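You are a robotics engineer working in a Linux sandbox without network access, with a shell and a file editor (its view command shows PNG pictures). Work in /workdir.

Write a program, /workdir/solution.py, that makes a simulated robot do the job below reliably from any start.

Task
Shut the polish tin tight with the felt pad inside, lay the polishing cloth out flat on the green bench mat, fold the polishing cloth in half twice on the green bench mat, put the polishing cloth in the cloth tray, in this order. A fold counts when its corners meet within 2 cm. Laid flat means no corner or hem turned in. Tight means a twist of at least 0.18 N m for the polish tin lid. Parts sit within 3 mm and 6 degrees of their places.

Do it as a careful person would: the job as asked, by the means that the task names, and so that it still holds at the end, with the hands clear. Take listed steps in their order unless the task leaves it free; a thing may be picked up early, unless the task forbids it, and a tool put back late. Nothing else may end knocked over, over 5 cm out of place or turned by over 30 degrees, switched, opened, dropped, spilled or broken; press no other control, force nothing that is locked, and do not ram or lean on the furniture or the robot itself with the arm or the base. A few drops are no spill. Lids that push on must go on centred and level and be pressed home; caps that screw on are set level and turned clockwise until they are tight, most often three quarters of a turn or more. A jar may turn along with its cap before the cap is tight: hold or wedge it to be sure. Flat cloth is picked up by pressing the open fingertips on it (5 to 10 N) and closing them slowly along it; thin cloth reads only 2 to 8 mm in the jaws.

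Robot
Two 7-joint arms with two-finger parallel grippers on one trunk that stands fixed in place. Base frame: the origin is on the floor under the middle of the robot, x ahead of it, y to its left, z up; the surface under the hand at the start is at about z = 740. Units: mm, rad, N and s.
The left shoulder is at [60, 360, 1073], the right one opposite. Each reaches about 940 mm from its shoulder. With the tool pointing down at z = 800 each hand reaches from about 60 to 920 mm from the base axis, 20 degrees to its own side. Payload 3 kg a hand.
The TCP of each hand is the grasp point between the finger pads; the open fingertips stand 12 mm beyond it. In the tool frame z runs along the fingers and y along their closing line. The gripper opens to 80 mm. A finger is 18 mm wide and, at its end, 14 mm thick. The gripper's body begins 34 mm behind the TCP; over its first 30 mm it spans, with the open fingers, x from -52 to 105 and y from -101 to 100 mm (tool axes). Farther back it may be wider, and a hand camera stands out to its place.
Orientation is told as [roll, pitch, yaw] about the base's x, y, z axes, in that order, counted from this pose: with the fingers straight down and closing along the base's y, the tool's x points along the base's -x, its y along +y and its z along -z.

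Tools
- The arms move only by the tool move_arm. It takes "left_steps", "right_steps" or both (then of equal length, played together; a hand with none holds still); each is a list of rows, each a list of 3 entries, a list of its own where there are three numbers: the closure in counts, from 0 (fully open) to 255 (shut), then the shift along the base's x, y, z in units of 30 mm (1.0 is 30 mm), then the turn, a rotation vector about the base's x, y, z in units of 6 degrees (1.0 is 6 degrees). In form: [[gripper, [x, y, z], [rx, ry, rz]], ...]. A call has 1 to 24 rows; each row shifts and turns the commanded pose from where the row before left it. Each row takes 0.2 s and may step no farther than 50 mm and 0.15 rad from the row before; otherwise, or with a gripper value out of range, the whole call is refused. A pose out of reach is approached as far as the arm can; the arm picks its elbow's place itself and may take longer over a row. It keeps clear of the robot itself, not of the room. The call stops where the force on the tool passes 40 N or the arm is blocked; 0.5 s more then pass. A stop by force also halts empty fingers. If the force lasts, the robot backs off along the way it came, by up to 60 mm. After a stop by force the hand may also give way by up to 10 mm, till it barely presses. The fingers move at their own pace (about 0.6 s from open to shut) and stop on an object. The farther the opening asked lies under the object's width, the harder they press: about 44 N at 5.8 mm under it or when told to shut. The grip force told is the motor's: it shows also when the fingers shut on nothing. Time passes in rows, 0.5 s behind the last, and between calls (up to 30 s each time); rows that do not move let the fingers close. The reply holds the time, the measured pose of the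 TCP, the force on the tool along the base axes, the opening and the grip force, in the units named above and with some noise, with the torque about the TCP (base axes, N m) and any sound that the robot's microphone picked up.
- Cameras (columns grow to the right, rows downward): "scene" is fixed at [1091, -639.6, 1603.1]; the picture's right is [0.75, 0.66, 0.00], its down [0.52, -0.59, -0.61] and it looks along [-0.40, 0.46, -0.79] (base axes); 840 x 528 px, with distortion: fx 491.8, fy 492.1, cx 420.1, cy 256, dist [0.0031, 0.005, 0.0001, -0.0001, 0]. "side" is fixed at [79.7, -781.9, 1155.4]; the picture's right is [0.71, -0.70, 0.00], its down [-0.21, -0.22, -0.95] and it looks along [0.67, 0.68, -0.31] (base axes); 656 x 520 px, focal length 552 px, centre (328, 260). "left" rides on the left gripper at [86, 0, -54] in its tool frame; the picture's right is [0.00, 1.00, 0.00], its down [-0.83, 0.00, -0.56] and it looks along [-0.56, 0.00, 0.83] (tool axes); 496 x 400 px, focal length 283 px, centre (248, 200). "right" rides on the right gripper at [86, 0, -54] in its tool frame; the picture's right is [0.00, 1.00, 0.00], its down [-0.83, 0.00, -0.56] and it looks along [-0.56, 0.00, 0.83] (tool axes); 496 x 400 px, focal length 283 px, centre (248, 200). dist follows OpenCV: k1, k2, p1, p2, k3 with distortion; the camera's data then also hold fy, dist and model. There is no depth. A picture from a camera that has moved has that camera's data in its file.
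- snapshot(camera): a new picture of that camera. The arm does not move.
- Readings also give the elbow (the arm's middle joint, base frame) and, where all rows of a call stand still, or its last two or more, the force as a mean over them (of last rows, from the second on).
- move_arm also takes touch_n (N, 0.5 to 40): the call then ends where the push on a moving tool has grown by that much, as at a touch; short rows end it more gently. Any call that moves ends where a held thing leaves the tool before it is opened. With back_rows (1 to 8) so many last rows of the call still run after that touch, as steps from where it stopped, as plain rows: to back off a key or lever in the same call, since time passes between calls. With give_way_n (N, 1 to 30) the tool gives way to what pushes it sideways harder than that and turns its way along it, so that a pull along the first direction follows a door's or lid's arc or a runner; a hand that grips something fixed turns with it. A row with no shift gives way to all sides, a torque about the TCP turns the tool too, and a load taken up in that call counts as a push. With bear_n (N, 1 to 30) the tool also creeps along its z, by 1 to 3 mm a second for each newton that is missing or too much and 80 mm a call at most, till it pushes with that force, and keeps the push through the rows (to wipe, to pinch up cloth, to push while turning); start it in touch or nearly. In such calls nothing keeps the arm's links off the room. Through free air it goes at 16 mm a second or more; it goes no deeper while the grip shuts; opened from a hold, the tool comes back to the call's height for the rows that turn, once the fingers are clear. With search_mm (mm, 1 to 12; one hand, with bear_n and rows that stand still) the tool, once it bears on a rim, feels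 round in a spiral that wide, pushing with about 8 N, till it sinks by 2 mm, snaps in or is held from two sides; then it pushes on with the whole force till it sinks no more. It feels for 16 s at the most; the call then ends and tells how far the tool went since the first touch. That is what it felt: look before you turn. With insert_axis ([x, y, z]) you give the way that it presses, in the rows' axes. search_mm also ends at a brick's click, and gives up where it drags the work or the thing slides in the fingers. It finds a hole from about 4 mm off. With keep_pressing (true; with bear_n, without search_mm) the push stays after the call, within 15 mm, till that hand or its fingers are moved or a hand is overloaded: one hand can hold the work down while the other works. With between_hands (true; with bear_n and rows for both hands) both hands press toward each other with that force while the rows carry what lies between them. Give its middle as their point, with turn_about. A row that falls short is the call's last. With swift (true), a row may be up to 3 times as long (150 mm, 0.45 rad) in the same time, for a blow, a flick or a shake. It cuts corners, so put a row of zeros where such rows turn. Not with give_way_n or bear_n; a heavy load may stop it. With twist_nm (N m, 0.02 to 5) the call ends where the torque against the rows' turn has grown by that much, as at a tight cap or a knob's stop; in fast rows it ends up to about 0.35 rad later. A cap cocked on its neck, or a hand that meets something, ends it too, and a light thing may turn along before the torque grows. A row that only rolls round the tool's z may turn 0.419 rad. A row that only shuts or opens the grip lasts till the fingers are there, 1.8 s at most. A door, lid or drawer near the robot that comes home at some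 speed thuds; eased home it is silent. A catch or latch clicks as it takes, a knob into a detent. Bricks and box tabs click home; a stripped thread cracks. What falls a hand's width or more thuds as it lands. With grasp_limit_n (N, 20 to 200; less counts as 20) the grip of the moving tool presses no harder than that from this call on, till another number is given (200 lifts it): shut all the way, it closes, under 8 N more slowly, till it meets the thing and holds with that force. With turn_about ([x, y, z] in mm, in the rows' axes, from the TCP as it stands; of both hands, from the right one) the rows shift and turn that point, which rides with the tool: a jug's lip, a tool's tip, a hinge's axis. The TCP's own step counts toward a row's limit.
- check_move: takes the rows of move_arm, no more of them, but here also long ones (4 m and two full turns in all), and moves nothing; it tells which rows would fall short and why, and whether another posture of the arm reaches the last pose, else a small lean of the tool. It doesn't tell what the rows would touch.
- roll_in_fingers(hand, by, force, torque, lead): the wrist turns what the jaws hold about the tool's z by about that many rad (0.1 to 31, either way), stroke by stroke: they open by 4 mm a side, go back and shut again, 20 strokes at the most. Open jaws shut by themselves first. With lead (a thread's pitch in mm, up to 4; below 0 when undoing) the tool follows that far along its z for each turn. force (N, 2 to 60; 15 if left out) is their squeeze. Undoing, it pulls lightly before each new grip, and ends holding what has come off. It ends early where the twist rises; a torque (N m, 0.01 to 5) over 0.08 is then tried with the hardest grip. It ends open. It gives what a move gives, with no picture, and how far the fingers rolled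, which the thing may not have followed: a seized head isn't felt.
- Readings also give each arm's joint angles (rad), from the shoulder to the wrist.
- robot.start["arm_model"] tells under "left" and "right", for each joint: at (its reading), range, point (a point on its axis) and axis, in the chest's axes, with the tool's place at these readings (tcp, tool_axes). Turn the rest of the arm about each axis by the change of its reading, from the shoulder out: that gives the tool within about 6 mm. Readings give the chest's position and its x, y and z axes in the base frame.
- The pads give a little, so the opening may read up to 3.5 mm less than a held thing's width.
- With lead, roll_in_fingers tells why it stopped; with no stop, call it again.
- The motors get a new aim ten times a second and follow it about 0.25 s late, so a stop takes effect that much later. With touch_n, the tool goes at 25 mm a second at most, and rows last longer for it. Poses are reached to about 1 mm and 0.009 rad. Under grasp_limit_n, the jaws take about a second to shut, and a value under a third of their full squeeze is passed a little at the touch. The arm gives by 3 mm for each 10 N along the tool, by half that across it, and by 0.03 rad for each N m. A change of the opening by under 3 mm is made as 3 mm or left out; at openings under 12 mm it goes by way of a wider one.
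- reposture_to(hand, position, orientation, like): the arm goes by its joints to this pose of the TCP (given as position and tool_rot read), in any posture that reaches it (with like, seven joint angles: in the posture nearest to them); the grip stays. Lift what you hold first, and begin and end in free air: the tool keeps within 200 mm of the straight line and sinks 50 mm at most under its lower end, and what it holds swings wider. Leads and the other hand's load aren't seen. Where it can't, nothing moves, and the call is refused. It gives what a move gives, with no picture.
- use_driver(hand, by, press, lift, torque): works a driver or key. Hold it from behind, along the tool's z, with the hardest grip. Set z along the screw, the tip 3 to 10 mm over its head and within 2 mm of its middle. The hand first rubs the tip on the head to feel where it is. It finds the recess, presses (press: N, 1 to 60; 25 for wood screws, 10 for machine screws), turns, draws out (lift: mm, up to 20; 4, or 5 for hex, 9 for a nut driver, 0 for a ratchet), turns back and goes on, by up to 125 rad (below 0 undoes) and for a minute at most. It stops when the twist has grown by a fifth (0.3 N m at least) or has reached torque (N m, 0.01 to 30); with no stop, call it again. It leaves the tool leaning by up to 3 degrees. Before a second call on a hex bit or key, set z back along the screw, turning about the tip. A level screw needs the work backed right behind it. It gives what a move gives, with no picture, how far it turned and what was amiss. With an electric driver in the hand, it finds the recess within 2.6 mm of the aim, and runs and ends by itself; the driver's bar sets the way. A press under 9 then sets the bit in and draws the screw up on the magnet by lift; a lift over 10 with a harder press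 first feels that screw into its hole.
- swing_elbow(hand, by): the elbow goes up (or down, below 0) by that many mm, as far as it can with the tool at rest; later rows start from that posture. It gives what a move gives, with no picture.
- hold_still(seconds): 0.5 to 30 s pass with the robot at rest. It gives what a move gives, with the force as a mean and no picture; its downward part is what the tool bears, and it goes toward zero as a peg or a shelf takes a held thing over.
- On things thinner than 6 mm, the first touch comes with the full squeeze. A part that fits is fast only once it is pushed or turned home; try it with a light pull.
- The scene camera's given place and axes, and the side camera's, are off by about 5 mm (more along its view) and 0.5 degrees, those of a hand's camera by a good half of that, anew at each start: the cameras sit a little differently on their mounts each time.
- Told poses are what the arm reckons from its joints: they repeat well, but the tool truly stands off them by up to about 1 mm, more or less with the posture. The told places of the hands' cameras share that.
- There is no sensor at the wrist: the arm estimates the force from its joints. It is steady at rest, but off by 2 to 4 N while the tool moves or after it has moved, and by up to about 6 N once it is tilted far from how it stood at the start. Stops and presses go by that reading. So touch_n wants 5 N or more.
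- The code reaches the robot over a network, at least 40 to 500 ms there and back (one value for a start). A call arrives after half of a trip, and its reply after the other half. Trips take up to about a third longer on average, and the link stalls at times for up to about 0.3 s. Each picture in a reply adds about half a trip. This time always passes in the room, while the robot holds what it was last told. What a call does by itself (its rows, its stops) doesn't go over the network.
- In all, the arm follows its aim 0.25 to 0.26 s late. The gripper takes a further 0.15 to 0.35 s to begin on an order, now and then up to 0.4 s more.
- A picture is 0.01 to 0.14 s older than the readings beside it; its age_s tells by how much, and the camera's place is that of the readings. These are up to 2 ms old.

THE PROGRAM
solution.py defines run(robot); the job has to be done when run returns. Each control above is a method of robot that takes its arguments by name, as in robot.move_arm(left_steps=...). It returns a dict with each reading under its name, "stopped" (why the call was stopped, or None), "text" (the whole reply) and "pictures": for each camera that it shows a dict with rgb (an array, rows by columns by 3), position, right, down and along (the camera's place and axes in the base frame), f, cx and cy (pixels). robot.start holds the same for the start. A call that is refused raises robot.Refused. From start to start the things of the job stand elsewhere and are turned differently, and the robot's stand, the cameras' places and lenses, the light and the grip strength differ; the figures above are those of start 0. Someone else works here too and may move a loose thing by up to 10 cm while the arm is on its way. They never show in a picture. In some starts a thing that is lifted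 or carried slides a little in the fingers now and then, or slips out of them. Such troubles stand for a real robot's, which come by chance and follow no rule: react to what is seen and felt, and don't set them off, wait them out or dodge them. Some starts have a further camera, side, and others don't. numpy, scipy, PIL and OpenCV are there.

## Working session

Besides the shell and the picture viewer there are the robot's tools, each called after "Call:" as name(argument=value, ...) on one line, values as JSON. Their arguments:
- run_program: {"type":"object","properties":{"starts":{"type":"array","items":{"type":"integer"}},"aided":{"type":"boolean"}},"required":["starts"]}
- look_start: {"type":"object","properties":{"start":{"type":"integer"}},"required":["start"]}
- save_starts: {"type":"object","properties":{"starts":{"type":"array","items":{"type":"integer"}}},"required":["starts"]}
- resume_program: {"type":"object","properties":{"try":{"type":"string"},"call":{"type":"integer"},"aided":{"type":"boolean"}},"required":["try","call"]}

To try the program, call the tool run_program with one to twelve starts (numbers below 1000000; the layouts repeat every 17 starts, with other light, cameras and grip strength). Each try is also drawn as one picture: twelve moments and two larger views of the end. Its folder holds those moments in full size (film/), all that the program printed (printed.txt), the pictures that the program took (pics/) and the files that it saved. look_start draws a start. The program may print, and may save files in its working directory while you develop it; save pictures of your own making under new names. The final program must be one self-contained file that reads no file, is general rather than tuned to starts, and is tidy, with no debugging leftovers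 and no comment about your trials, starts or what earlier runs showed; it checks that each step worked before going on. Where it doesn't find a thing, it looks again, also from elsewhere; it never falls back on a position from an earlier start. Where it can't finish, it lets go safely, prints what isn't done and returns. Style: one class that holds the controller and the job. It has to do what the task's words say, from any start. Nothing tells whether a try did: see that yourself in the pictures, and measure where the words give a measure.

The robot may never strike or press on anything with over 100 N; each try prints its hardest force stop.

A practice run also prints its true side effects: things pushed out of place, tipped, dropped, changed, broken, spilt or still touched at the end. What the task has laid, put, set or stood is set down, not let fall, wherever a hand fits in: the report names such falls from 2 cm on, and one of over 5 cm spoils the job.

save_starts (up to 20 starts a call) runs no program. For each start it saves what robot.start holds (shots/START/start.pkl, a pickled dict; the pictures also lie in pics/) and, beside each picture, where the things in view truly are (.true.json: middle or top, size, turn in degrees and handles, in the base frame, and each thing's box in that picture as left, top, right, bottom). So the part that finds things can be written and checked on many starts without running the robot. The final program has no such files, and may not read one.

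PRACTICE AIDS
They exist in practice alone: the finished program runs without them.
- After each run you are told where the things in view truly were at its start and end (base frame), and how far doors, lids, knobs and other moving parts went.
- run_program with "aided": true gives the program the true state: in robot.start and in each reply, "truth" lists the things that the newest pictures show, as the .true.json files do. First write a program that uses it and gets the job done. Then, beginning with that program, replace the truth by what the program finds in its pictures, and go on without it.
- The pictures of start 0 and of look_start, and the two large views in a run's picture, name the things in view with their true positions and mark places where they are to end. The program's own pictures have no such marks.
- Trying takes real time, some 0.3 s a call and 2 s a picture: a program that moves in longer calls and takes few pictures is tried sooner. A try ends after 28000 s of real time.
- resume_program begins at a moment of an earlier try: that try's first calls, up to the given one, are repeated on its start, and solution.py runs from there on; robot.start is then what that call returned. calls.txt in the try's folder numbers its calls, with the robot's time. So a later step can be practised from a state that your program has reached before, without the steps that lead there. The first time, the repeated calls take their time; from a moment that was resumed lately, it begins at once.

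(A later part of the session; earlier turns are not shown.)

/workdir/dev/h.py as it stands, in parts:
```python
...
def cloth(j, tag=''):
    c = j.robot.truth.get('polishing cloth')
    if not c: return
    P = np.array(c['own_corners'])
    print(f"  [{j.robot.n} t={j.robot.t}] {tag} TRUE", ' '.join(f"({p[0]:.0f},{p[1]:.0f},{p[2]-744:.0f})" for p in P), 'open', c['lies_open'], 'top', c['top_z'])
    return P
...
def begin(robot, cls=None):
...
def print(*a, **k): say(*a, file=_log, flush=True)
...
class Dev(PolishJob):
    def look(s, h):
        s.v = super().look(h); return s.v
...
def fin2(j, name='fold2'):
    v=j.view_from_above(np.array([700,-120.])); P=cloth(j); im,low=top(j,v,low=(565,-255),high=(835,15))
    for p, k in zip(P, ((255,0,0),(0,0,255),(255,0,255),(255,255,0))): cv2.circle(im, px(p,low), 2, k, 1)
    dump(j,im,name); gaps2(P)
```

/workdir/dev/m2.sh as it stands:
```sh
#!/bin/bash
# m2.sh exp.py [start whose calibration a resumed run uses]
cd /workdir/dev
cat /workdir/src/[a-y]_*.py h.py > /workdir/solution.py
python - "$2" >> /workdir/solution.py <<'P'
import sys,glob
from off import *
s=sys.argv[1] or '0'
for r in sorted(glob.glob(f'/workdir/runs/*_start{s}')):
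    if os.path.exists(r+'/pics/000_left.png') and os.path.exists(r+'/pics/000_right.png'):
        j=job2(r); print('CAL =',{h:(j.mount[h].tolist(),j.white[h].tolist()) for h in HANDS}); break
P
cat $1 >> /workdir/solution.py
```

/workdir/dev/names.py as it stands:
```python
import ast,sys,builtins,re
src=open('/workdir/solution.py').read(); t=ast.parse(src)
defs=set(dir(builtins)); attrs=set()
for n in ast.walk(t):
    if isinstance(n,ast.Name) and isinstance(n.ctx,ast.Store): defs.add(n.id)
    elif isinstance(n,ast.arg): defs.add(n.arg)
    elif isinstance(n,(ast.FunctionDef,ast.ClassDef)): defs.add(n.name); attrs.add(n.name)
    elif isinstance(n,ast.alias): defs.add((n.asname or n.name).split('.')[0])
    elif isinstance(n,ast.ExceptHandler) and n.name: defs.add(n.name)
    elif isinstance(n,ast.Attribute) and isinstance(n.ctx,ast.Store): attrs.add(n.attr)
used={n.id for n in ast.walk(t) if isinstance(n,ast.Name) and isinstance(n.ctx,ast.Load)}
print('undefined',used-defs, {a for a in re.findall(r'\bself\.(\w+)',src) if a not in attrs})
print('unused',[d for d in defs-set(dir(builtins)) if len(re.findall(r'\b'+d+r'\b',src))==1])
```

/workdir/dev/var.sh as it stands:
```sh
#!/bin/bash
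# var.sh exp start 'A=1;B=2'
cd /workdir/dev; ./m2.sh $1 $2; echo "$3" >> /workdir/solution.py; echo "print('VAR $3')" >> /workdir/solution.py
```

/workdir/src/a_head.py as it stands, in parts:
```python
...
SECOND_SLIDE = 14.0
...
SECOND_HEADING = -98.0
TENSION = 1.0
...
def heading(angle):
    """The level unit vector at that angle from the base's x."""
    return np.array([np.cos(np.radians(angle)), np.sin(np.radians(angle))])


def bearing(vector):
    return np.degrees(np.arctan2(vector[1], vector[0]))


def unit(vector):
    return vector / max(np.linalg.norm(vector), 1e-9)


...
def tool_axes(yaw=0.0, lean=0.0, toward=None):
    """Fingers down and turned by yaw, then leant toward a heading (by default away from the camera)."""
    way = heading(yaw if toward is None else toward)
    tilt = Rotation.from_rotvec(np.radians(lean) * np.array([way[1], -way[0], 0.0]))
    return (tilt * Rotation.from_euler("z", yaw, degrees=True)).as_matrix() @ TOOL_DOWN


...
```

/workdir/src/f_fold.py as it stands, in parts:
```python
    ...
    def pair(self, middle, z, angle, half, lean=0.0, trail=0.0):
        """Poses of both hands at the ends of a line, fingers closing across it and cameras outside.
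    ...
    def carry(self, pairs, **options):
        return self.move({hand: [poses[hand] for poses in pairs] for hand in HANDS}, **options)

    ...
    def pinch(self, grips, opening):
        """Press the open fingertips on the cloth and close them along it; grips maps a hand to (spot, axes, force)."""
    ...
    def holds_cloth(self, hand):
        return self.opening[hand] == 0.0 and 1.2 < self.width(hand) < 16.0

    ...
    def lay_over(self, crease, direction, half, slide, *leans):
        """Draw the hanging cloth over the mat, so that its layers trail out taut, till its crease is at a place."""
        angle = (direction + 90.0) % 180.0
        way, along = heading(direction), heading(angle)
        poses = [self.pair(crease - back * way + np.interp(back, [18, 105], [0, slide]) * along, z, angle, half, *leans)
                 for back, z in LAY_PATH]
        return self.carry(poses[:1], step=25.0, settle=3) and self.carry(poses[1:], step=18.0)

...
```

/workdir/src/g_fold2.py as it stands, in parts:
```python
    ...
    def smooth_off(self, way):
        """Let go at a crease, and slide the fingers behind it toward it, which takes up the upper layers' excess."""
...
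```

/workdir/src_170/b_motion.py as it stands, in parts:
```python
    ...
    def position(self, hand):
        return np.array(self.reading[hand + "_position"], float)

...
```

```bash
cd /workdir/dev; cat > reg.py <<'E'
import sys,glob,re,numpy as np
np.set_printoptions(precision=1,suppress=True,linewidth=220)
num=lambda l:np.array(re.findall(r'-?\d+\.?\d*',l),float)
def c(l): return np.array([[float(a),float(b)] for a,b in re.findall(r'[ABCD]\((-?\d+),(-?\d+),',l)])
g=lambda p:[p[0,0]-p[3,0],p[1,0]-p[2,0],p[3,0]-p[2,0]]
R=[];N=[]
for n in sys.argv[1:]:
  for f in sorted(glob.glob(f'/workdir/runs/{n}_*/log.txt')):
    L=open(f).read().split('\n')
    try:
        t=num([l for l in L if 'T-B' in l][-1]); h=c([l for l in L if 'HANG' in l][-1]); F=[c(l) for l in L if 'FOLD2' in l]
        w=num([l for l in L if 'pinched' in l][-1]); e=num([l for l in L if ' edges' in l][-1]); mid=num([l for l in L if 'MID' in l][-1].split('tips')[1])
        if len(w)<2: continue
    except IndexError: continue
    mx=lambda p:max(np.linalg.norm(a-b) for a in p for b in p)
    R.append(np.r_[t,e[1],e[3],mid,w,g(h),g(F[0]),mx(F[0]),mx(F[-1])]); N.append(f.split('/')[3])
R=np.array(R); names='tbL asL tbR asR e1 e2 mid0 mid1 wL wR hAD hBC hDC mAD mBC mDC mmax tmax'.split()
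ok=R[:,11]<9; R=R[ok]; print(len(R)); C=np.corrcoef(R.T)
print(' '*6,' '.join(f'{n:>5}' for n in names))
print('mean  ',' '.join(f'{v:5.1f}' for v in R.mean(0))); print('sd    ',' '.join(f'{v:5.1f}' for v in R.std(0)))
for i in range(10,18): print(f'{names[i]:6}',' '.join(f'{v:5.2f}' for v in C[i]))
for nm,m in (('thinR',R[:,9]<4.5),('thickR',R[:,9]>=4.5),('thinL',R[:,8]<5),('thickL',R[:,8]>=5)): print(f'{nm:6}',' '.join(f'{v:5.1f}' for v in R[m].mean(0)),m.sum())
E
python reg.py 137 145 167 169 170 172; python reg.py 137 145 169 172; python reg.py 170 172 | tail -4
```

```text
57
         tbL   asL   tbR   asR    e1    e2  mid0  mid1    wL    wR   hAD   hBC   hDC   mAD   mBC   mDC  mmax  tmax
mean    -5.2   0.9  -5.1   0.2  13.1  16.1  -0.7  -2.8   4.6   4.8  -4.8  -6.0  -5.5  -7.4  -8.7  -4.8  15.6  19.4
sd       1.8   1.5   2.2   1.4   1.1   1.1   0.7   1.3   0.9   2.9   4.7   2.9   5.9   4.1   3.8   5.4   4.9   5.7
hAD     0.04  0.20 -0.21 -0.01  0.18  0.15 -0.21  0.04 -0.50 -0.39  1.00  0.07 -0.24  0.86  0.11 -0.10 -0.41 -0.36
hBC     0.20  0.06  0.24  0.29  0.16  0.18 -0.21 -0.34 -0.07  0.25  0.07  1.00  0.22  0.08  0.42  0.01 -0.23 -0.12
hDC    -0.09 -0.17  0.03 -0.24 -0.18 -0.10  0.18  0.17 -0.18 -0.26 -0.24  0.22  1.00 -0.22  0.35  0.75 -0.14  0.14
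mAD     0.10  0.22 -0.40  0.02  0.18  0.13 -0.13  0.20 -0.52 -0.35  0.86  0.08 -0.22  1.00 -0.08  0.01 -0.35 -0.27
mBC     0.13  0.02  0.29  0.07  0.28  0.24 -0.21 -0.18 -0.07  0.07  0.11  0.42  0.35 -0.08  1.00  0.06 -0.50 -0.21
mDC    -0.19 -0.16 -0.15 -0.30 -0.22 -0.23  0.18  0.28 -0.17 -0.27 -0.10  0.01  0.75  0.01  0.06  1.00 -0.04  0.27
mmax   -0.01  0.03 -0.09  0.12  0.01  0.01  0.06 -0.10  0.52  0.29 -0.41 -0.23 -0.14 -0.35 -0.50 -0.04  1.00  0.58
tmax   -0.01 -0.12 -0.04  0.00 -0.06 -0.14  0.20  0.10  0.27  0.17 -0.36 -0.12  0.14 -0.27 -0.21  0.27  0.58  1.00
thinR   -5.6   0.9  -5.6  -0.1  13.0  16.0  -0.7  -2.4   4.4   2.2  -3.3  -6.8  -4.5  -6.1  -9.2  -3.6  14.6  18.6 31
thickR  -4.9   0.9  -4.6   0.6  13.2  16.1  -0.7  -3.2   4.8   7.9  -6.6  -5.0  -6.8  -8.9  -8.1  -6.2  16.8  20.4 26
thinL   -5.2   1.0  -5.3   0.2  12.9  15.9  -0.6  -2.7   4.2   4.5  -3.8  -5.6  -4.6  -6.5  -8.5  -4.2  14.3  18.5 44
thickL  -5.5   0.8  -4.5   0.5  13.6  16.5  -0.8  -3.0   5.9   5.8  -8.3  -7.2  -8.6 -10.5  -9.5  -6.8  20.1  22.2 13
46
         tbL   asL   tbR   asR    e1    e2  mid0  mid1    wL    wR   hAD   hBC   hDC   mAD   mBC   mDC  mmax  tmax
mean    -5.2   1.0  -4.9   0.3  13.2  16.2  -0.7  -2.9   4.6   5.0  -4.8  -5.9  -5.8  -7.6  -7.7  -5.5  15.3  19.0
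sd       1.7   1.5   1.6   1.4   1.2   1.1   0.8   1.2   0.9   2.9   4.4   3.1   5.4   3.8   2.9   5.1   4.7   5.7
hAD     0.17  0.29 -0.02  0.06  0.30  0.26 -0.24 -0.03 -0.52 -0.43  1.00  0.15 -0.06  0.88  0.24  0.05 -0.47 -0.37
hBC     0.06 -0.00  0.31  0.28  0.10  0.10 -0.20 -0.34 -0.11  0.18  0.15  1.00  0.24  0.13  0.49 -0.00 -0.19 -0.09
hDC    -0.21 -0.29 -0.10 -0.27 -0.24 -0.19  0.19  0.20 -0.16 -0.28 -0.06  0.24  1.00 -0.00  0.42  0.81 -0.19  0.24
mAD     0.21  0.24 -0.17  0.04  0.29  0.23 -0.13  0.11 -0.59 -0.43  0.88  0.13 -0.00  1.00  0.14  0.13 -0.49 -0.36
mBC    -0.05 -0.04  0.11 -0.00  0.20  0.11 -0.21 -0.06 -0.05 -0.09  0.24  0.49  0.42  0.14  1.00  0.25 -0.38  0.01
mDC    -0.19 -0.25 -0.22 -0.35 -0.20 -0.20  0.25  0.33 -0.22 -0.32  0.05 -0.00  0.81  0.13  0.25  1.00 -0.19  0.25
mmax    0.11 -0.03 -0.00  0.14  0.04  0.09  0.05 -0.18  0.59  0.43 -0.47 -0.19 -0.19 -0.49 -0.38 -0.19  1.00  0.51
tmax    0.10 -0.15 -0.05 -0.04 -0.04 -0.08  0.25  0.12  0.20  0.18 -0.37 -0.09  0.24 -0.36  0.01  0.25  0.51  1.00
thinR   -5.3   1.1  -5.1   0.1  13.4  16.3  -0.7  -2.6   4.5   2.2  -3.1  -6.7  -4.6  -6.1  -7.7  -4.0  13.6  17.9 23
thickR  -5.1   0.9  -4.6   0.6  13.1  16.1  -0.7  -3.2   4.8   7.8  -6.4  -5.2  -7.0  -9.2  -7.7  -6.9  16.9  20.0 23
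thinL   -5.2   1.0  -5.0   0.3  13.1  16.0  -0.7  -2.9   4.2   4.8  -3.7  -5.5  -4.9  -6.5  -7.6  -4.6  14.0  18.4 35
thickL  -5.2   0.9  -4.5   0.5  13.8  16.8  -0.8  -3.0   5.9   5.8  -8.2  -7.3  -8.5 -11.1  -7.9  -8.2  19.4  20.7 11
thinR   -6.0   0.7  -6.4  -0.4  12.6  15.7  -0.6  -2.1   4.3   2.2  -3.4  -6.5  -3.9  -6.1 -10.6  -2.4  14.2  17.4 14
thickR  -4.5   1.2  -4.1   0.9  13.2  16.3  -0.8  -3.0   4.8   8.2  -7.1  -3.6  -5.8  -8.2  -8.0  -4.2  15.8  20.7 8
thinL   -5.1   1.0  -5.7   0.1  12.9  16.0  -0.7  -2.4   4.1   4.0  -3.6  -4.8  -3.9  -6.1  -8.7  -3.3  13.3  17.4 18
thickL  -7.2   0.3  -4.8   0.3  12.2  15.4  -0.8  -2.7   6.2   5.9 -10.0  -8.2  -7.8 -10.5 -14.0  -2.2  21.5  23.9 4
```

View /workdir/v/m.png

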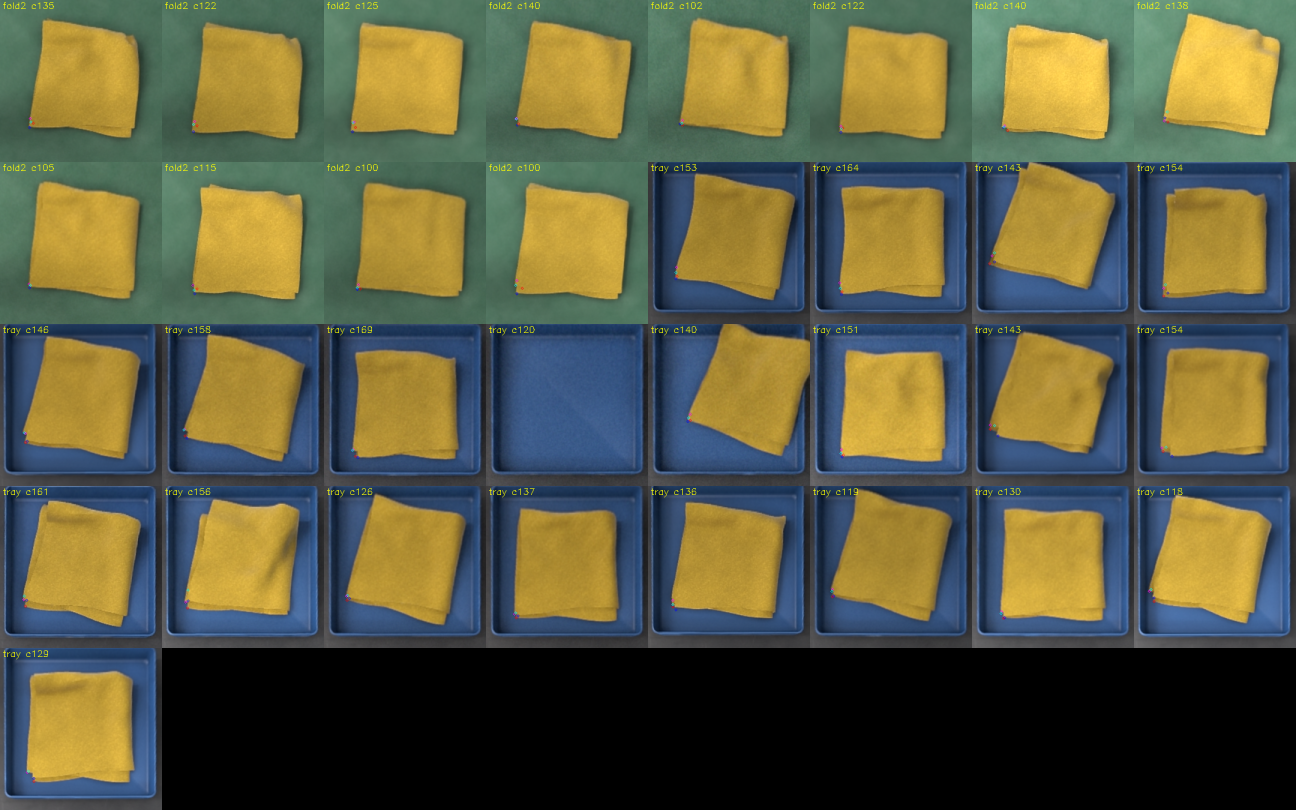

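```bash
cd /workdir; for r in 172_start161 170_start143 168_start119 168_start120 136_start70 167_start114; do echo $r; sed -n '/ edges/,/FOLD2/p' runs/$r/log.txt | cut -c1-150; done; grep -n "" runs/172_start161/calls.txt | sed -n 108,130p; cat dev/tr.py; cat dev/e97.py
```

```text
172_start161
  edges [ -8.9  12.5 -10.7  16. ]
  lack [ 8.4 14.6] [760.9 760.8]
  lack [1.8 8.5] [760.1 758.2]
  lack [0.4 2. ] [760.4 758.1]
  lack [-0.1  0.3] [760.3 758.1]
  pinched [4.4, 0.0]
PULL [19.1 16.8 15.  21.2]
  lack [15.4] [760.6]
  lack [9.1] [758.4]
  lack [0.4] [758.4]
  pinched [2.9]
PULL [12.6  6.1  5.1 13. ]
  [126] HANG A(16,18,z34) B(7,5,z35) C(3,7,z31) D(25,10,z34)
  lack [7.2 6.1] [763.8 764.1]
  lack [5.4 6.8] [759.8 761.1]
  lack [1.6 3.9] [759.3 758.2]
  lack [-0.7  0.8] [759.2 758. ]
  [138 t=280.9]  TRUE (638,-37,6) (631,-42,1) (633,-36,2) (648,-41,4) open 0.27 top 769.0
     FOLD2 A(0,2,z6) B(-6,-4,z1) C(-5,2,z2) D(11,-1,z4) max 17.3
170_start143
  edges [-7.3 13.  -8.4 15.5]
  lack [ 8.1 12.7] [761.6 760.8]
  lack [-0.1  8.4] [761.5 758.3]
  lack [ 1.1 -0. ] [761.2 758.2]
  [85] stop=stopped in row 4 (right hand): the held thing left the tool; ('l', [645.4, -17.0, 765.8], [0.5, -0.4, -0.7], 5.0) ('r', [791.7, -63.7, 765
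  pinched [5.0, 0.0]
  lack [14.2] [761.]
  lack [8.7] [758.4]
  lack [-0.3] [758.2]
  pinched [4.0]
PULL [18.  23.4 19.2 19.1]
  [94] HANG A(7,18,z35) B(9,-1,z34) C(13,4,z32) D(19,9,z32)
  lack [6.2 5.8] [764.4 764.6]
  lack [2.5 5.1] [762.  760.9]
  lack [0.  2.6] [761.8 759.8]
  lack [ 0.2 -0.5] [761.8 759.3]
  [106 t=217.7]  TRUE (643,-36,6) (618,-41,2) (628,-38,2) (647,-38,4) open 0.27 top 771.0
     FOLD2 A(9,3,z6) B(-15,-5,z2) C(-6,-1,z2) D(13,2,z4) max 29.2
168_start119
  edges [-13.   17.  -15.4  19.2]
  lack [9.2 3.5] [761.1 767.9]
  lack [2.  0.8] [760.3 767.4]
  lack [0.5 0.8] [760. 767.]
  pinched [2.8, 0.0]
  lack [13.4] [760.9]
  lack [7.4] [757.9]
  lack [2.2] [757.8]
  lack [-1.1] [757.8]
  pinched [7.4]
PULL [19.8 14.1 16.2 18.9]
  [124] HANG A(4,25,z28) B(8,-0,z29) C(-10,2,z30) D(3,13,z31)
  lack [3.2 4.9] [764.1 764.1]
  lack [2.1 3.9] [762.3 761. ]
  lack [1.4 3.9] [762.1 759.1]
  lack [0.9 0.4] [761.8 758.3]
  [136 t=286.2]  TRUE (633,-33,6) (632,-44,1) (624,-35,2) (631,-39,4) open 0.26 top 779.0
     FOLD2 A(2,5,z6) B(3,-6,z1) C(-6,2,z2) D(1,-1,z4) max 12.1
168_start120
  edges [-13.6  21.2 -15.5  23.5]
  lack [9.9 6.3] [761.3 765.4]
  lack [0.7 6.8] [760.6 758.9]
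  lack [0.1 5.1] [760.7 758.6]
  lack [-0.4 -0.2] [760.6 758.6]
  pinched [3.6, 0.0]
  lack [13.5] [761.2]
  lack [9.4] [758.6]
  lack [0.2] [758.4]
  pinched [9.0]
PULL [18.  38.8 18.8 19.7]
  [108] HANG A(1,24,z35) B(26,-1,z35) C(1,2,z31) D(9,14,z33)
  lack [7.  7.9] [763.8 764.4]
  lack [2.8 8.5] [761.4 759.7]
  lack [0.3 2.4] [761.2 758.8]
  lack [0.1 0.2] [761.2 758.7]
  [120 t=239.3]  TRUE (625,-37,2) (663,-46,1) (644,-39,1) (634,-38,1) open 0.26 top 788.0
     FOLD2 A(-17,1,z2) B(22,-3,z1) C(2,1,z1) D(-8,1,z1) max 39.1
136_start70
  edges [-13.6  19.5 -15.2  22.5]
  lack [ 9.2 11.3] [761.3 760.9]
  lack [3.  6.6] [760.  758.9]
  lack [ 0.1 -0.1] [759.8 758.8]
  pinched [4.2, 0.0]
  lack [13.] [761.7]
  lack [6.8] [759.6]
  lack [0.1] [759.2]
  pinched [7.2]
PULL [16.6 35.8 19.4 16.2]
  [214] HANG A(17,28,z38) B(30,4,z33) C(7,10,z29) D(17,26,z34)
  lack [3.9 6. ] [763.8 764.7]
  lack [3.  3.4] [761.8 762.5]
  lack [0.8 2.3] [760.9 761.4]
  lack [-0.2  1.5] [760.8 760.9]
  [226 t=388.6]  TRUE (630,-40,8) (640,-39,1) (628,-35,3) (631,-36,5) open 0.27 top 781.0
     FOLD2 A(-2,-3,z8) B(8,-0,z1) C(-5,2,z3) D(-1,1,z5) max 12.8
167_start114
  edges [-5.2 10.  -6.7 13. ]
  edges [-5.3 12.8 -6.7 14.5]
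  lack [ 8.  12.6] [761.4 760.5]
  lack [0.  6.5] [761.1 758.1]
  lack [ 0.9 -0.7] [760.9 757.9]
  pinched [4.4, 7.9]
  pinch True [('left', 4.4), ('right', 7.9)]
  [101] HANG A(10,20,z35) B(12,-0,z35) C(16,0,z33) D(18,9,z32)
  lack [6.9 2.7] [764.  764.6]
  lack [3.3 3.1] [761.7 762.7]
  lack [0.1 2.8] [761.4 761.5]
  lack [0.2 1.5] [761.5 760. ]
REL strad 0 before -13.1 1.1 -3.8 -3.3 -3.1 0.8 max 13.2 ang -94
  lack [7.6] [761.2]
  lack [7.5] [756.8]
  lack [0.4] [756.2]
  [121] stop=stopped in row 1 (right hand): the force on the tool passed  ('r', [746.7, -114.6, 756.2], [-1.2, -0.2, 2.0], 35.2) stops so far: 1, the 
  pinched [3.1]
  pinch True [('right', 3.1)]
REL strad 0 held w3.1 -13.1 1.1 -4.8 -3.3 -2.1 0.9 max 13.2 ang -94
REL strad 0 pulled -13.0 -0.9 -4.8 -3.3 -2.0 -0.1 max 13.0 ang -94
REL strad 0 after -13.0 -0.9 -5.8 -2.4 -2.0 -0.1 max 13.0 ang -94
REL diag 1 before -13.0 -0.6 -5.9 -2.3 -2.0 -0.1 max 13.0 ang -92
  raked 6.4 [ 778.9 -166.3  763.4]
REL diag 1 held w6.4 -13.0 -0.6 -6.0 -1.3 -2.0 -0.1 max 13.0 ang -92
REL diag 1 pulled -13.0 -0.6 -8.0 0.7 -2.0 -0.1 max 13.0 ang -92
REL diag 1 after -13.0 -0.6 -10.1 2.6 -2.0 -0.1 max 13.0 ang -92
REL edge 2 before -13.0 -0.8 -10.2 2.4 -2.0 -0.1 max 13.0 ang -94
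  raked 0.0 [ 817.7 -206.   760.5]
  raked 2.2 [ 817.3 -197.   758.8]
REL edge 2 held w2.2 -7.9 -2.5 -9.1 1.4 2.0 0.1 max 11.2 ang -94
REL edge 2 pulled 4.2 -2.8 -10.1 1.4 14.0 0.9 max 24.1 ang -94
REL edge 2 after -9.8 -19.6 -11.0 -0.7 17.1 -1.0 max 32.8 ang -94
  [167 t=295.8]  TRUE (697,-320,5) (697,-301,12) (708,-301,11) (725,-303,9) open 0.27 top 782.0
     FOLD2 A(-8,-15,z5) B(-10,4,z12) C(1,5,z11) D(18,6,z9) max 33.0
108:108 220.4 s snapshot
109:109 225.5 s move_arm
110:110 227.1 s move_arm
111:111 229.1 s move_arm
112:112 230.8 s move_arm
113:113 232.6 s move_arm
114:114 234.3 s move_arm
115:115 237.5 s move_arm
116:116 239.5 s move_arm
117:117 239.7 s snapshot
118:118 241.4 s move_arm
119:119 243.4 s move_arm
120:120 245.2 s move_arm
121:121 246.9 s move_arm
122:122 249.5 s move_arm
123:123 252.0 s move_arm
124:124 252.2 s snapshot
125:125 255.1 s move_arm
126:126 255.3 s snapshot
127:127 257.4 s move_arm
128:128 261.8 s move_arm
129:129 263.7 s move_arm
130:130 265.7 s move_arm
import sys,glob,re,numpy as np,collections
np.set_printoptions(linewidth=200,formatter={'float':lambda v:f'{v:4.0f}'})
R=collections.defaultdict(list)
for f in sorted(glob.glob(f'/workdir/runs/{sys.argv[1]}_*/log.txt')):
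    S={}
    for l in open(f):
        if l.startswith('REL'):
            t=l.split(); w=[x for x in t if re.match(r'w\d',x)]; v=np.array(t[-10:-4],float); S[t[3]]=v
            if w: W=w[0]
            if t[3]=='before': ang=t[-1]
            if t[3]=='after': R[t[1]].append((f.split('/')[3][9:],t[2],W,ang,S['before'],S['held']-S['before'],S['pulled']-S['before'],S['after']-S['before'],t[-3])); S={}
for v,rows in R.items():
    print(v,'   (A,B,D rel C; x,y)  before | held | pulled | after')
    for r in sorted(rows,key=lambda r:r[1]): print(*r[:4],r[4],r[5][:2],r[6][:2],r[7],r[8])
    print('mean',np.mean([r[7] for r in rows],0),'sd',np.std([r[7] for r in rows],0))
def T(j): return np.array(j.robot.truth['polishing cloth']['own_corners'])
def rel(j,tag,out):
    P=T(j)[:,:2]; al=heading(bearing(out)+90); Q=(P-P[2])@np.array([al,-out]).T
    print('REL',tag,' '.join('%.1f'%v for v in Q[[0,1,3]].ravel()),'max %.1f'%max(np.linalg.norm(a-b) for a in P for b in P),'ang %.0f'%bearing(out))
class D(Dev):
    def lay_over(s,crease,angle,way,*a):
        if len(a)>2: crease=crease+[-10,100]
        return super().lay_over(crease,angle,way,*a)
    def trial(s,v,k,last):
        global RW
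        outline=s.find("cloth","yellow",CLOTH_Z+3,T(s)[:,:2].mean(0)+[70,-90],80.)
        spine,outward=s.spine_of(outline); al=heading(bearing(outward)+90.); centre=spine-85*outward; rel(s,f'{v} {k} before',outward)
        im,low=top(s,s.va,low=tuple((centre-135).astype(int)),high=tuple((centre-135).astype(int)+270)); dump(s,im,f'b{k}{v}')
        d=heading(bearing(outward)+45); n=np.array([-d[1],d[0]]); depth=(outline@d).max()-outline@d
        band=outline[np.abs(depth-18)<1.5]; tip=d*(outline@d).max()+n*((band@n).min()+(band@n).max())/2
        for RW in (35.,43.):
            if v=='edge': ok=s.rake(s.edge_on(outline,spine+66*al,outward),outward); pull=heading(bearing(outward)+25)
            if v=='diag': ok=s.rake(tip,d); pull=d
            if v=='strad':
                ax=tool_axes(bearing(d)); s.move({"left":[s.parked("left")],"right":[(at(tip-12*d,830.),ax,58.)]}); ok=s.pinch({'right':(tip-12*d,ax,8.)},58.); pull=d
            if ok: break
            s.let_go(['right'])
        s.look('left'); rel(s,f'{v} {k} held w{s.width("right"):.1f}',outward)
        p=s.position('right'); yaw=s.yaw('right'); up=tool_axes(yaw)
        s.move({'right':[(p+at(5*pull,30.),up,None),(at(p[:2]+35*pull,Z1),None,None)]},step=8.); s.look('left'); rel(s,f'{v} {k} pulled',outward)
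        if not last: s.move({'right':[(at(p[:2]+62*pull,770.),None,None),(at(p[:2]+66*pull,764.),None,None)]},step=8.)
        else:
            r=np.array([(p[:2]-centre)@al,-(p[:2]-centre)@outward]); goal=np.array([765,-415.])+(-8,-4)+r; turn=270-bearing(outward)%360
            s.move({'right':[(at(goal-b*heading(-60),z),tool_axes(yaw+turn+4),None) for b,z in TPATH if (goal-b*heading(-60))[1]<s.position('right')[1]]},step=8.)
        s.let_go(['right'],20.); s.view_from_above(T(s)[:,:2].mean(0)+[70,-90]); rel(s,f'{v} {k} after',outward)
        if last: fin(s,np.array([765,-415.]))
def run(robot):
    j=D(Spy(robot)); j.prepare()
    o=j.fold_across(j.lay_flat()) and j.match_corners()
    if not (o and j.fold_along(*o)): print('nofold'); return
    h=int(abs(j.position('right')[0]*10)+j.robot.n); V=['edge','diag','strad']
    j.view_from_above(np.array([700,-20.]))
    for k in range(3): j.trial(V[(h+k*(1+h//3%2))%3],k,k==2)
```

```bash
cd /workdir/dev; cat > e99.py <<'E'
class D(Dev): pass
def run(robot):
    j=begin(robot,D); j.mat=np.array([[552.,-267],[979,168]]); j.opening=dict(left=0.,right=0.)
    hem=j.position('left')[:2]; back=j.position('right')[:2]; way=unit(back-hem); back=back-IN*way
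    middle, half, angle = (hem + back) / 2, np.linalg.norm(back - hem) / 2, bearing(way) + 180.0
    j.look('left'); P=cloth(j)
    j.pinch({'right':(back,tool_axes(angle),FO)},OP); j.look('left'); Q=cloth(j); print('PULL',np.linalg.norm((P-Q)[:,:2],axis=1))
    poses = [j.pair(middle, z, angle, half + TENSION, 24.0, trail) for z, trail in ((810.0, 0.0), (945.0, 15.0))]
    if j.holds_cloth('right') and j.carry(poses,step=20.) and j.lay_over(j.mat[0] + [130.0, 60.0], SECOND_HEADING, half + TENSION, SECOND_SLIDE, 24, 18):
        j.smooth_off(heading(SECOND_HEADING)); fin2(j)
E
./var.sh e99.py 161 'IN=0;FO=12;OP=38.'; python names.py
```

```text
undefined set() set()
unused ['fin', 'keep', 'survey', '__getattr__', 'shot', 'TABLE_Z', 'PACKET_Z']
```

Call:
resume_program(try="172_start161", call=116, aided=true)

```text
start 161: the program ran to its end; ended at 279 s after 21 calls; force stops 0; side effects: none; picture: runs/173_start161/film.png
truly, at the start (base frame, mm): polish tin middle [643.0, 227.0, 760.0], turned -96.0 degrees; felt pad middle [763.0, 354.0, 746.0], turned -60.0 degrees; polish tin lid middle [762.0, 237.0, 746.0], turned -73.0 degrees; polishing cloth middle [765.0, -29.0, 759.0], its own corners [[660.0, 30.0, 745.0], [696.0, -147.0, 745.0], [853.0, -97.0, 745.0], [822.0, 87.0, 745.0]], 33% lying open; green bench mat top [765.0, -50.0, 744.0], turned -90.0 degrees; cloth tray top [765.0, -415.0, 744.0], turned -90.0 degrees; cloth tray middle [765.0, -415.0, 755.0], turned -90.0 degrees
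truly, at the end (base frame, mm): polish tin middle [643.0, 227.0, 760.0], turned -96.0 degrees; felt pad middle [763.0, 354.0, 746.0], turned -60.0 degrees; polish tin lid middle [762.0, 237.0, 746.0], turned -73.0 degrees; polishing cloth middle [694.0, -123.0, 749.0], its own corners [[619.0, -32.0, 750.0], [623.0, -36.0, 745.0], [628.0, -36.0, 746.0], [628.0, -33.0, 748.0]], 26% lying open; green bench mat top [765.0, -50.0, 744.0], turned -90.0 degrees; cloth tray top [765.0, -415.0, 744.0], turned -90.0 degrees; cloth tray middle [765.0, -415.0, 755.0], turned -90.0 degrees
```

```bash
cd /workdir/dev; cat ../runs/173_*/log.txt | cut -c1-150; ./var.sh e99.py 161 'IN=7;FO=14;OP=44.'
```

```text
VAR IN=0;FO=12;OP=38.
  [1 t=0]  TRUE (683,131,3) (591,-163,3) (590,-164,1) (687,128,1) open 0.46 top 775.0
  lack [13.5] [761.7]
  lack [6.6] [758.5]
  lack [0.6] [758.4]
  pinched [2.1]
  pinch [('right', 2.1)]
  [8 t=251.2]  TRUE (682,131,3) (596,-163,3) (595,-164,1) (687,128,1) open 0.46 top 774.0
PULL [1. 5. 5. 0.]
  [10] HANG A(4,20,z33) B(8,1,z35) C(10,5,z33) D(7,13,z31)
  lack [7.9 7.5] [763.9 763.5]
  lack [4.4 5.1] [760.7 760.7]
  lack [-0.6  1.2] [760.4 759.7]
  [21 t=278.6]  TRUE (619,-32,6) (623,-36,1) (628,-36,2) (628,-33,4) open 0.26 top 775.0
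     FOLD2 A(-6,1,z6) B(-1,-2,z1) C(4,-1,z2) D(3,2,z4) max 10.6
```

Call:
resume_program(try="172_start161", call=116, aided=true)

```text
start 161: the program ran to its end; ended at 281 s after 22 calls; force stops 1, the hardest at 40 N; side effects: none; picture: runs/174_start161/film.png
truly, at the start (base frame, mm): polish tin middle [643.0, 227.0, 760.0], turned -96.0 degrees; felt pad middle [763.0, 354.0, 746.0], turned -60.0 degrees; polish tin lid middle [762.0, 237.0, 746.0], turned -73.0 degrees; polishing cloth middle [765.0, -29.0, 759.0], its own corners [[660.0, 30.0, 745.0], [696.0, -147.0, 745.0], [853.0, -97.0, 745.0], [822.0, 87.0, 745.0]], 33% lying open; green bench mat top [765.0, -50.0, 744.0], turned -90.0 degrees; cloth tray top [765.0, -415.0, 744.0], turned -90.0 degrees; cloth tray middle [765.0, -415.0, 755.0], turned -90.0 degrees
truly, at the end (base frame, mm): polish tin middle [643.0, 227.0, 760.0], turned -96.0 degrees; felt pad middle [763.0, 354.0, 746.0], turned -60.0 degrees; polish tin lid middle [762.0, 237.0, 746.0], turned -73.0 degrees; polishing cloth middle [701.0, -132.0, 750.0], its own corners [[638.0, -43.0, 750.0], [633.0, -39.0, 745.0], [637.0, -37.0, 747.0], [647.0, -33.0, 748.0]], 26% lying open; green bench mat top [765.0, -50.0, 744.0], turned -90.0 degrees; cloth tray top [765.0, -415.0, 744.0], turned -90.0 degrees; cloth tray middle [765.0, -415.0, 755.0], turned -90.0 degrees
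```

```bash
cd /workdir/dev; cat ../runs/174_*/log.txt | cut -c1-150
```

```text
VAR IN=7;FO=14;OP=44.
  [1 t=0]  TRUE (683,131,3) (591,-163,3) (590,-164,1) (687,128,1) open 0.46 top 775.0
  lack [15.7] [760.7]
  lack [8.8] [758.5]
  lack [0.5] [758.4]
  pinched [8.3]
  pinch [('right', 8.3)]
  [8 t=251.6]  TRUE (689,128,3) (596,-164,3) (594,-164,1) (694,125,1) open 0.45 top 766.0
PULL [6.7 5.1 4.  7.6]
  [10] HANG A(27,14,z46) B(12,-9,z34) C(11,-8,z31) D(25,2,z33)
  lack [6.9 6.8] [765.  763.8]
  lack [7.  5.2] [760.8 760.3]
  lack [3.9 0.5] [758.7 759.7]
  lack [0.3 0.7] [758.7 759.7]
  [19] stop=stopped in row 5 (left hand): the force on the tool passed i ('l', [607.7, -195.9, 758.6], [-1.7, -0.9, 0.9], 29.6) ('r', [758.6, -213.8, 
  [22 t=281.0]  TRUE (638,-43,6) (633,-39,1) (637,-37,3) (647,-33,4) open 0.26 top 770.0
     FOLD2 A(-0,-5,z6) B(-6,-2,z1) C(-2,1,z3) D(7,6,z4) max 15.5
```

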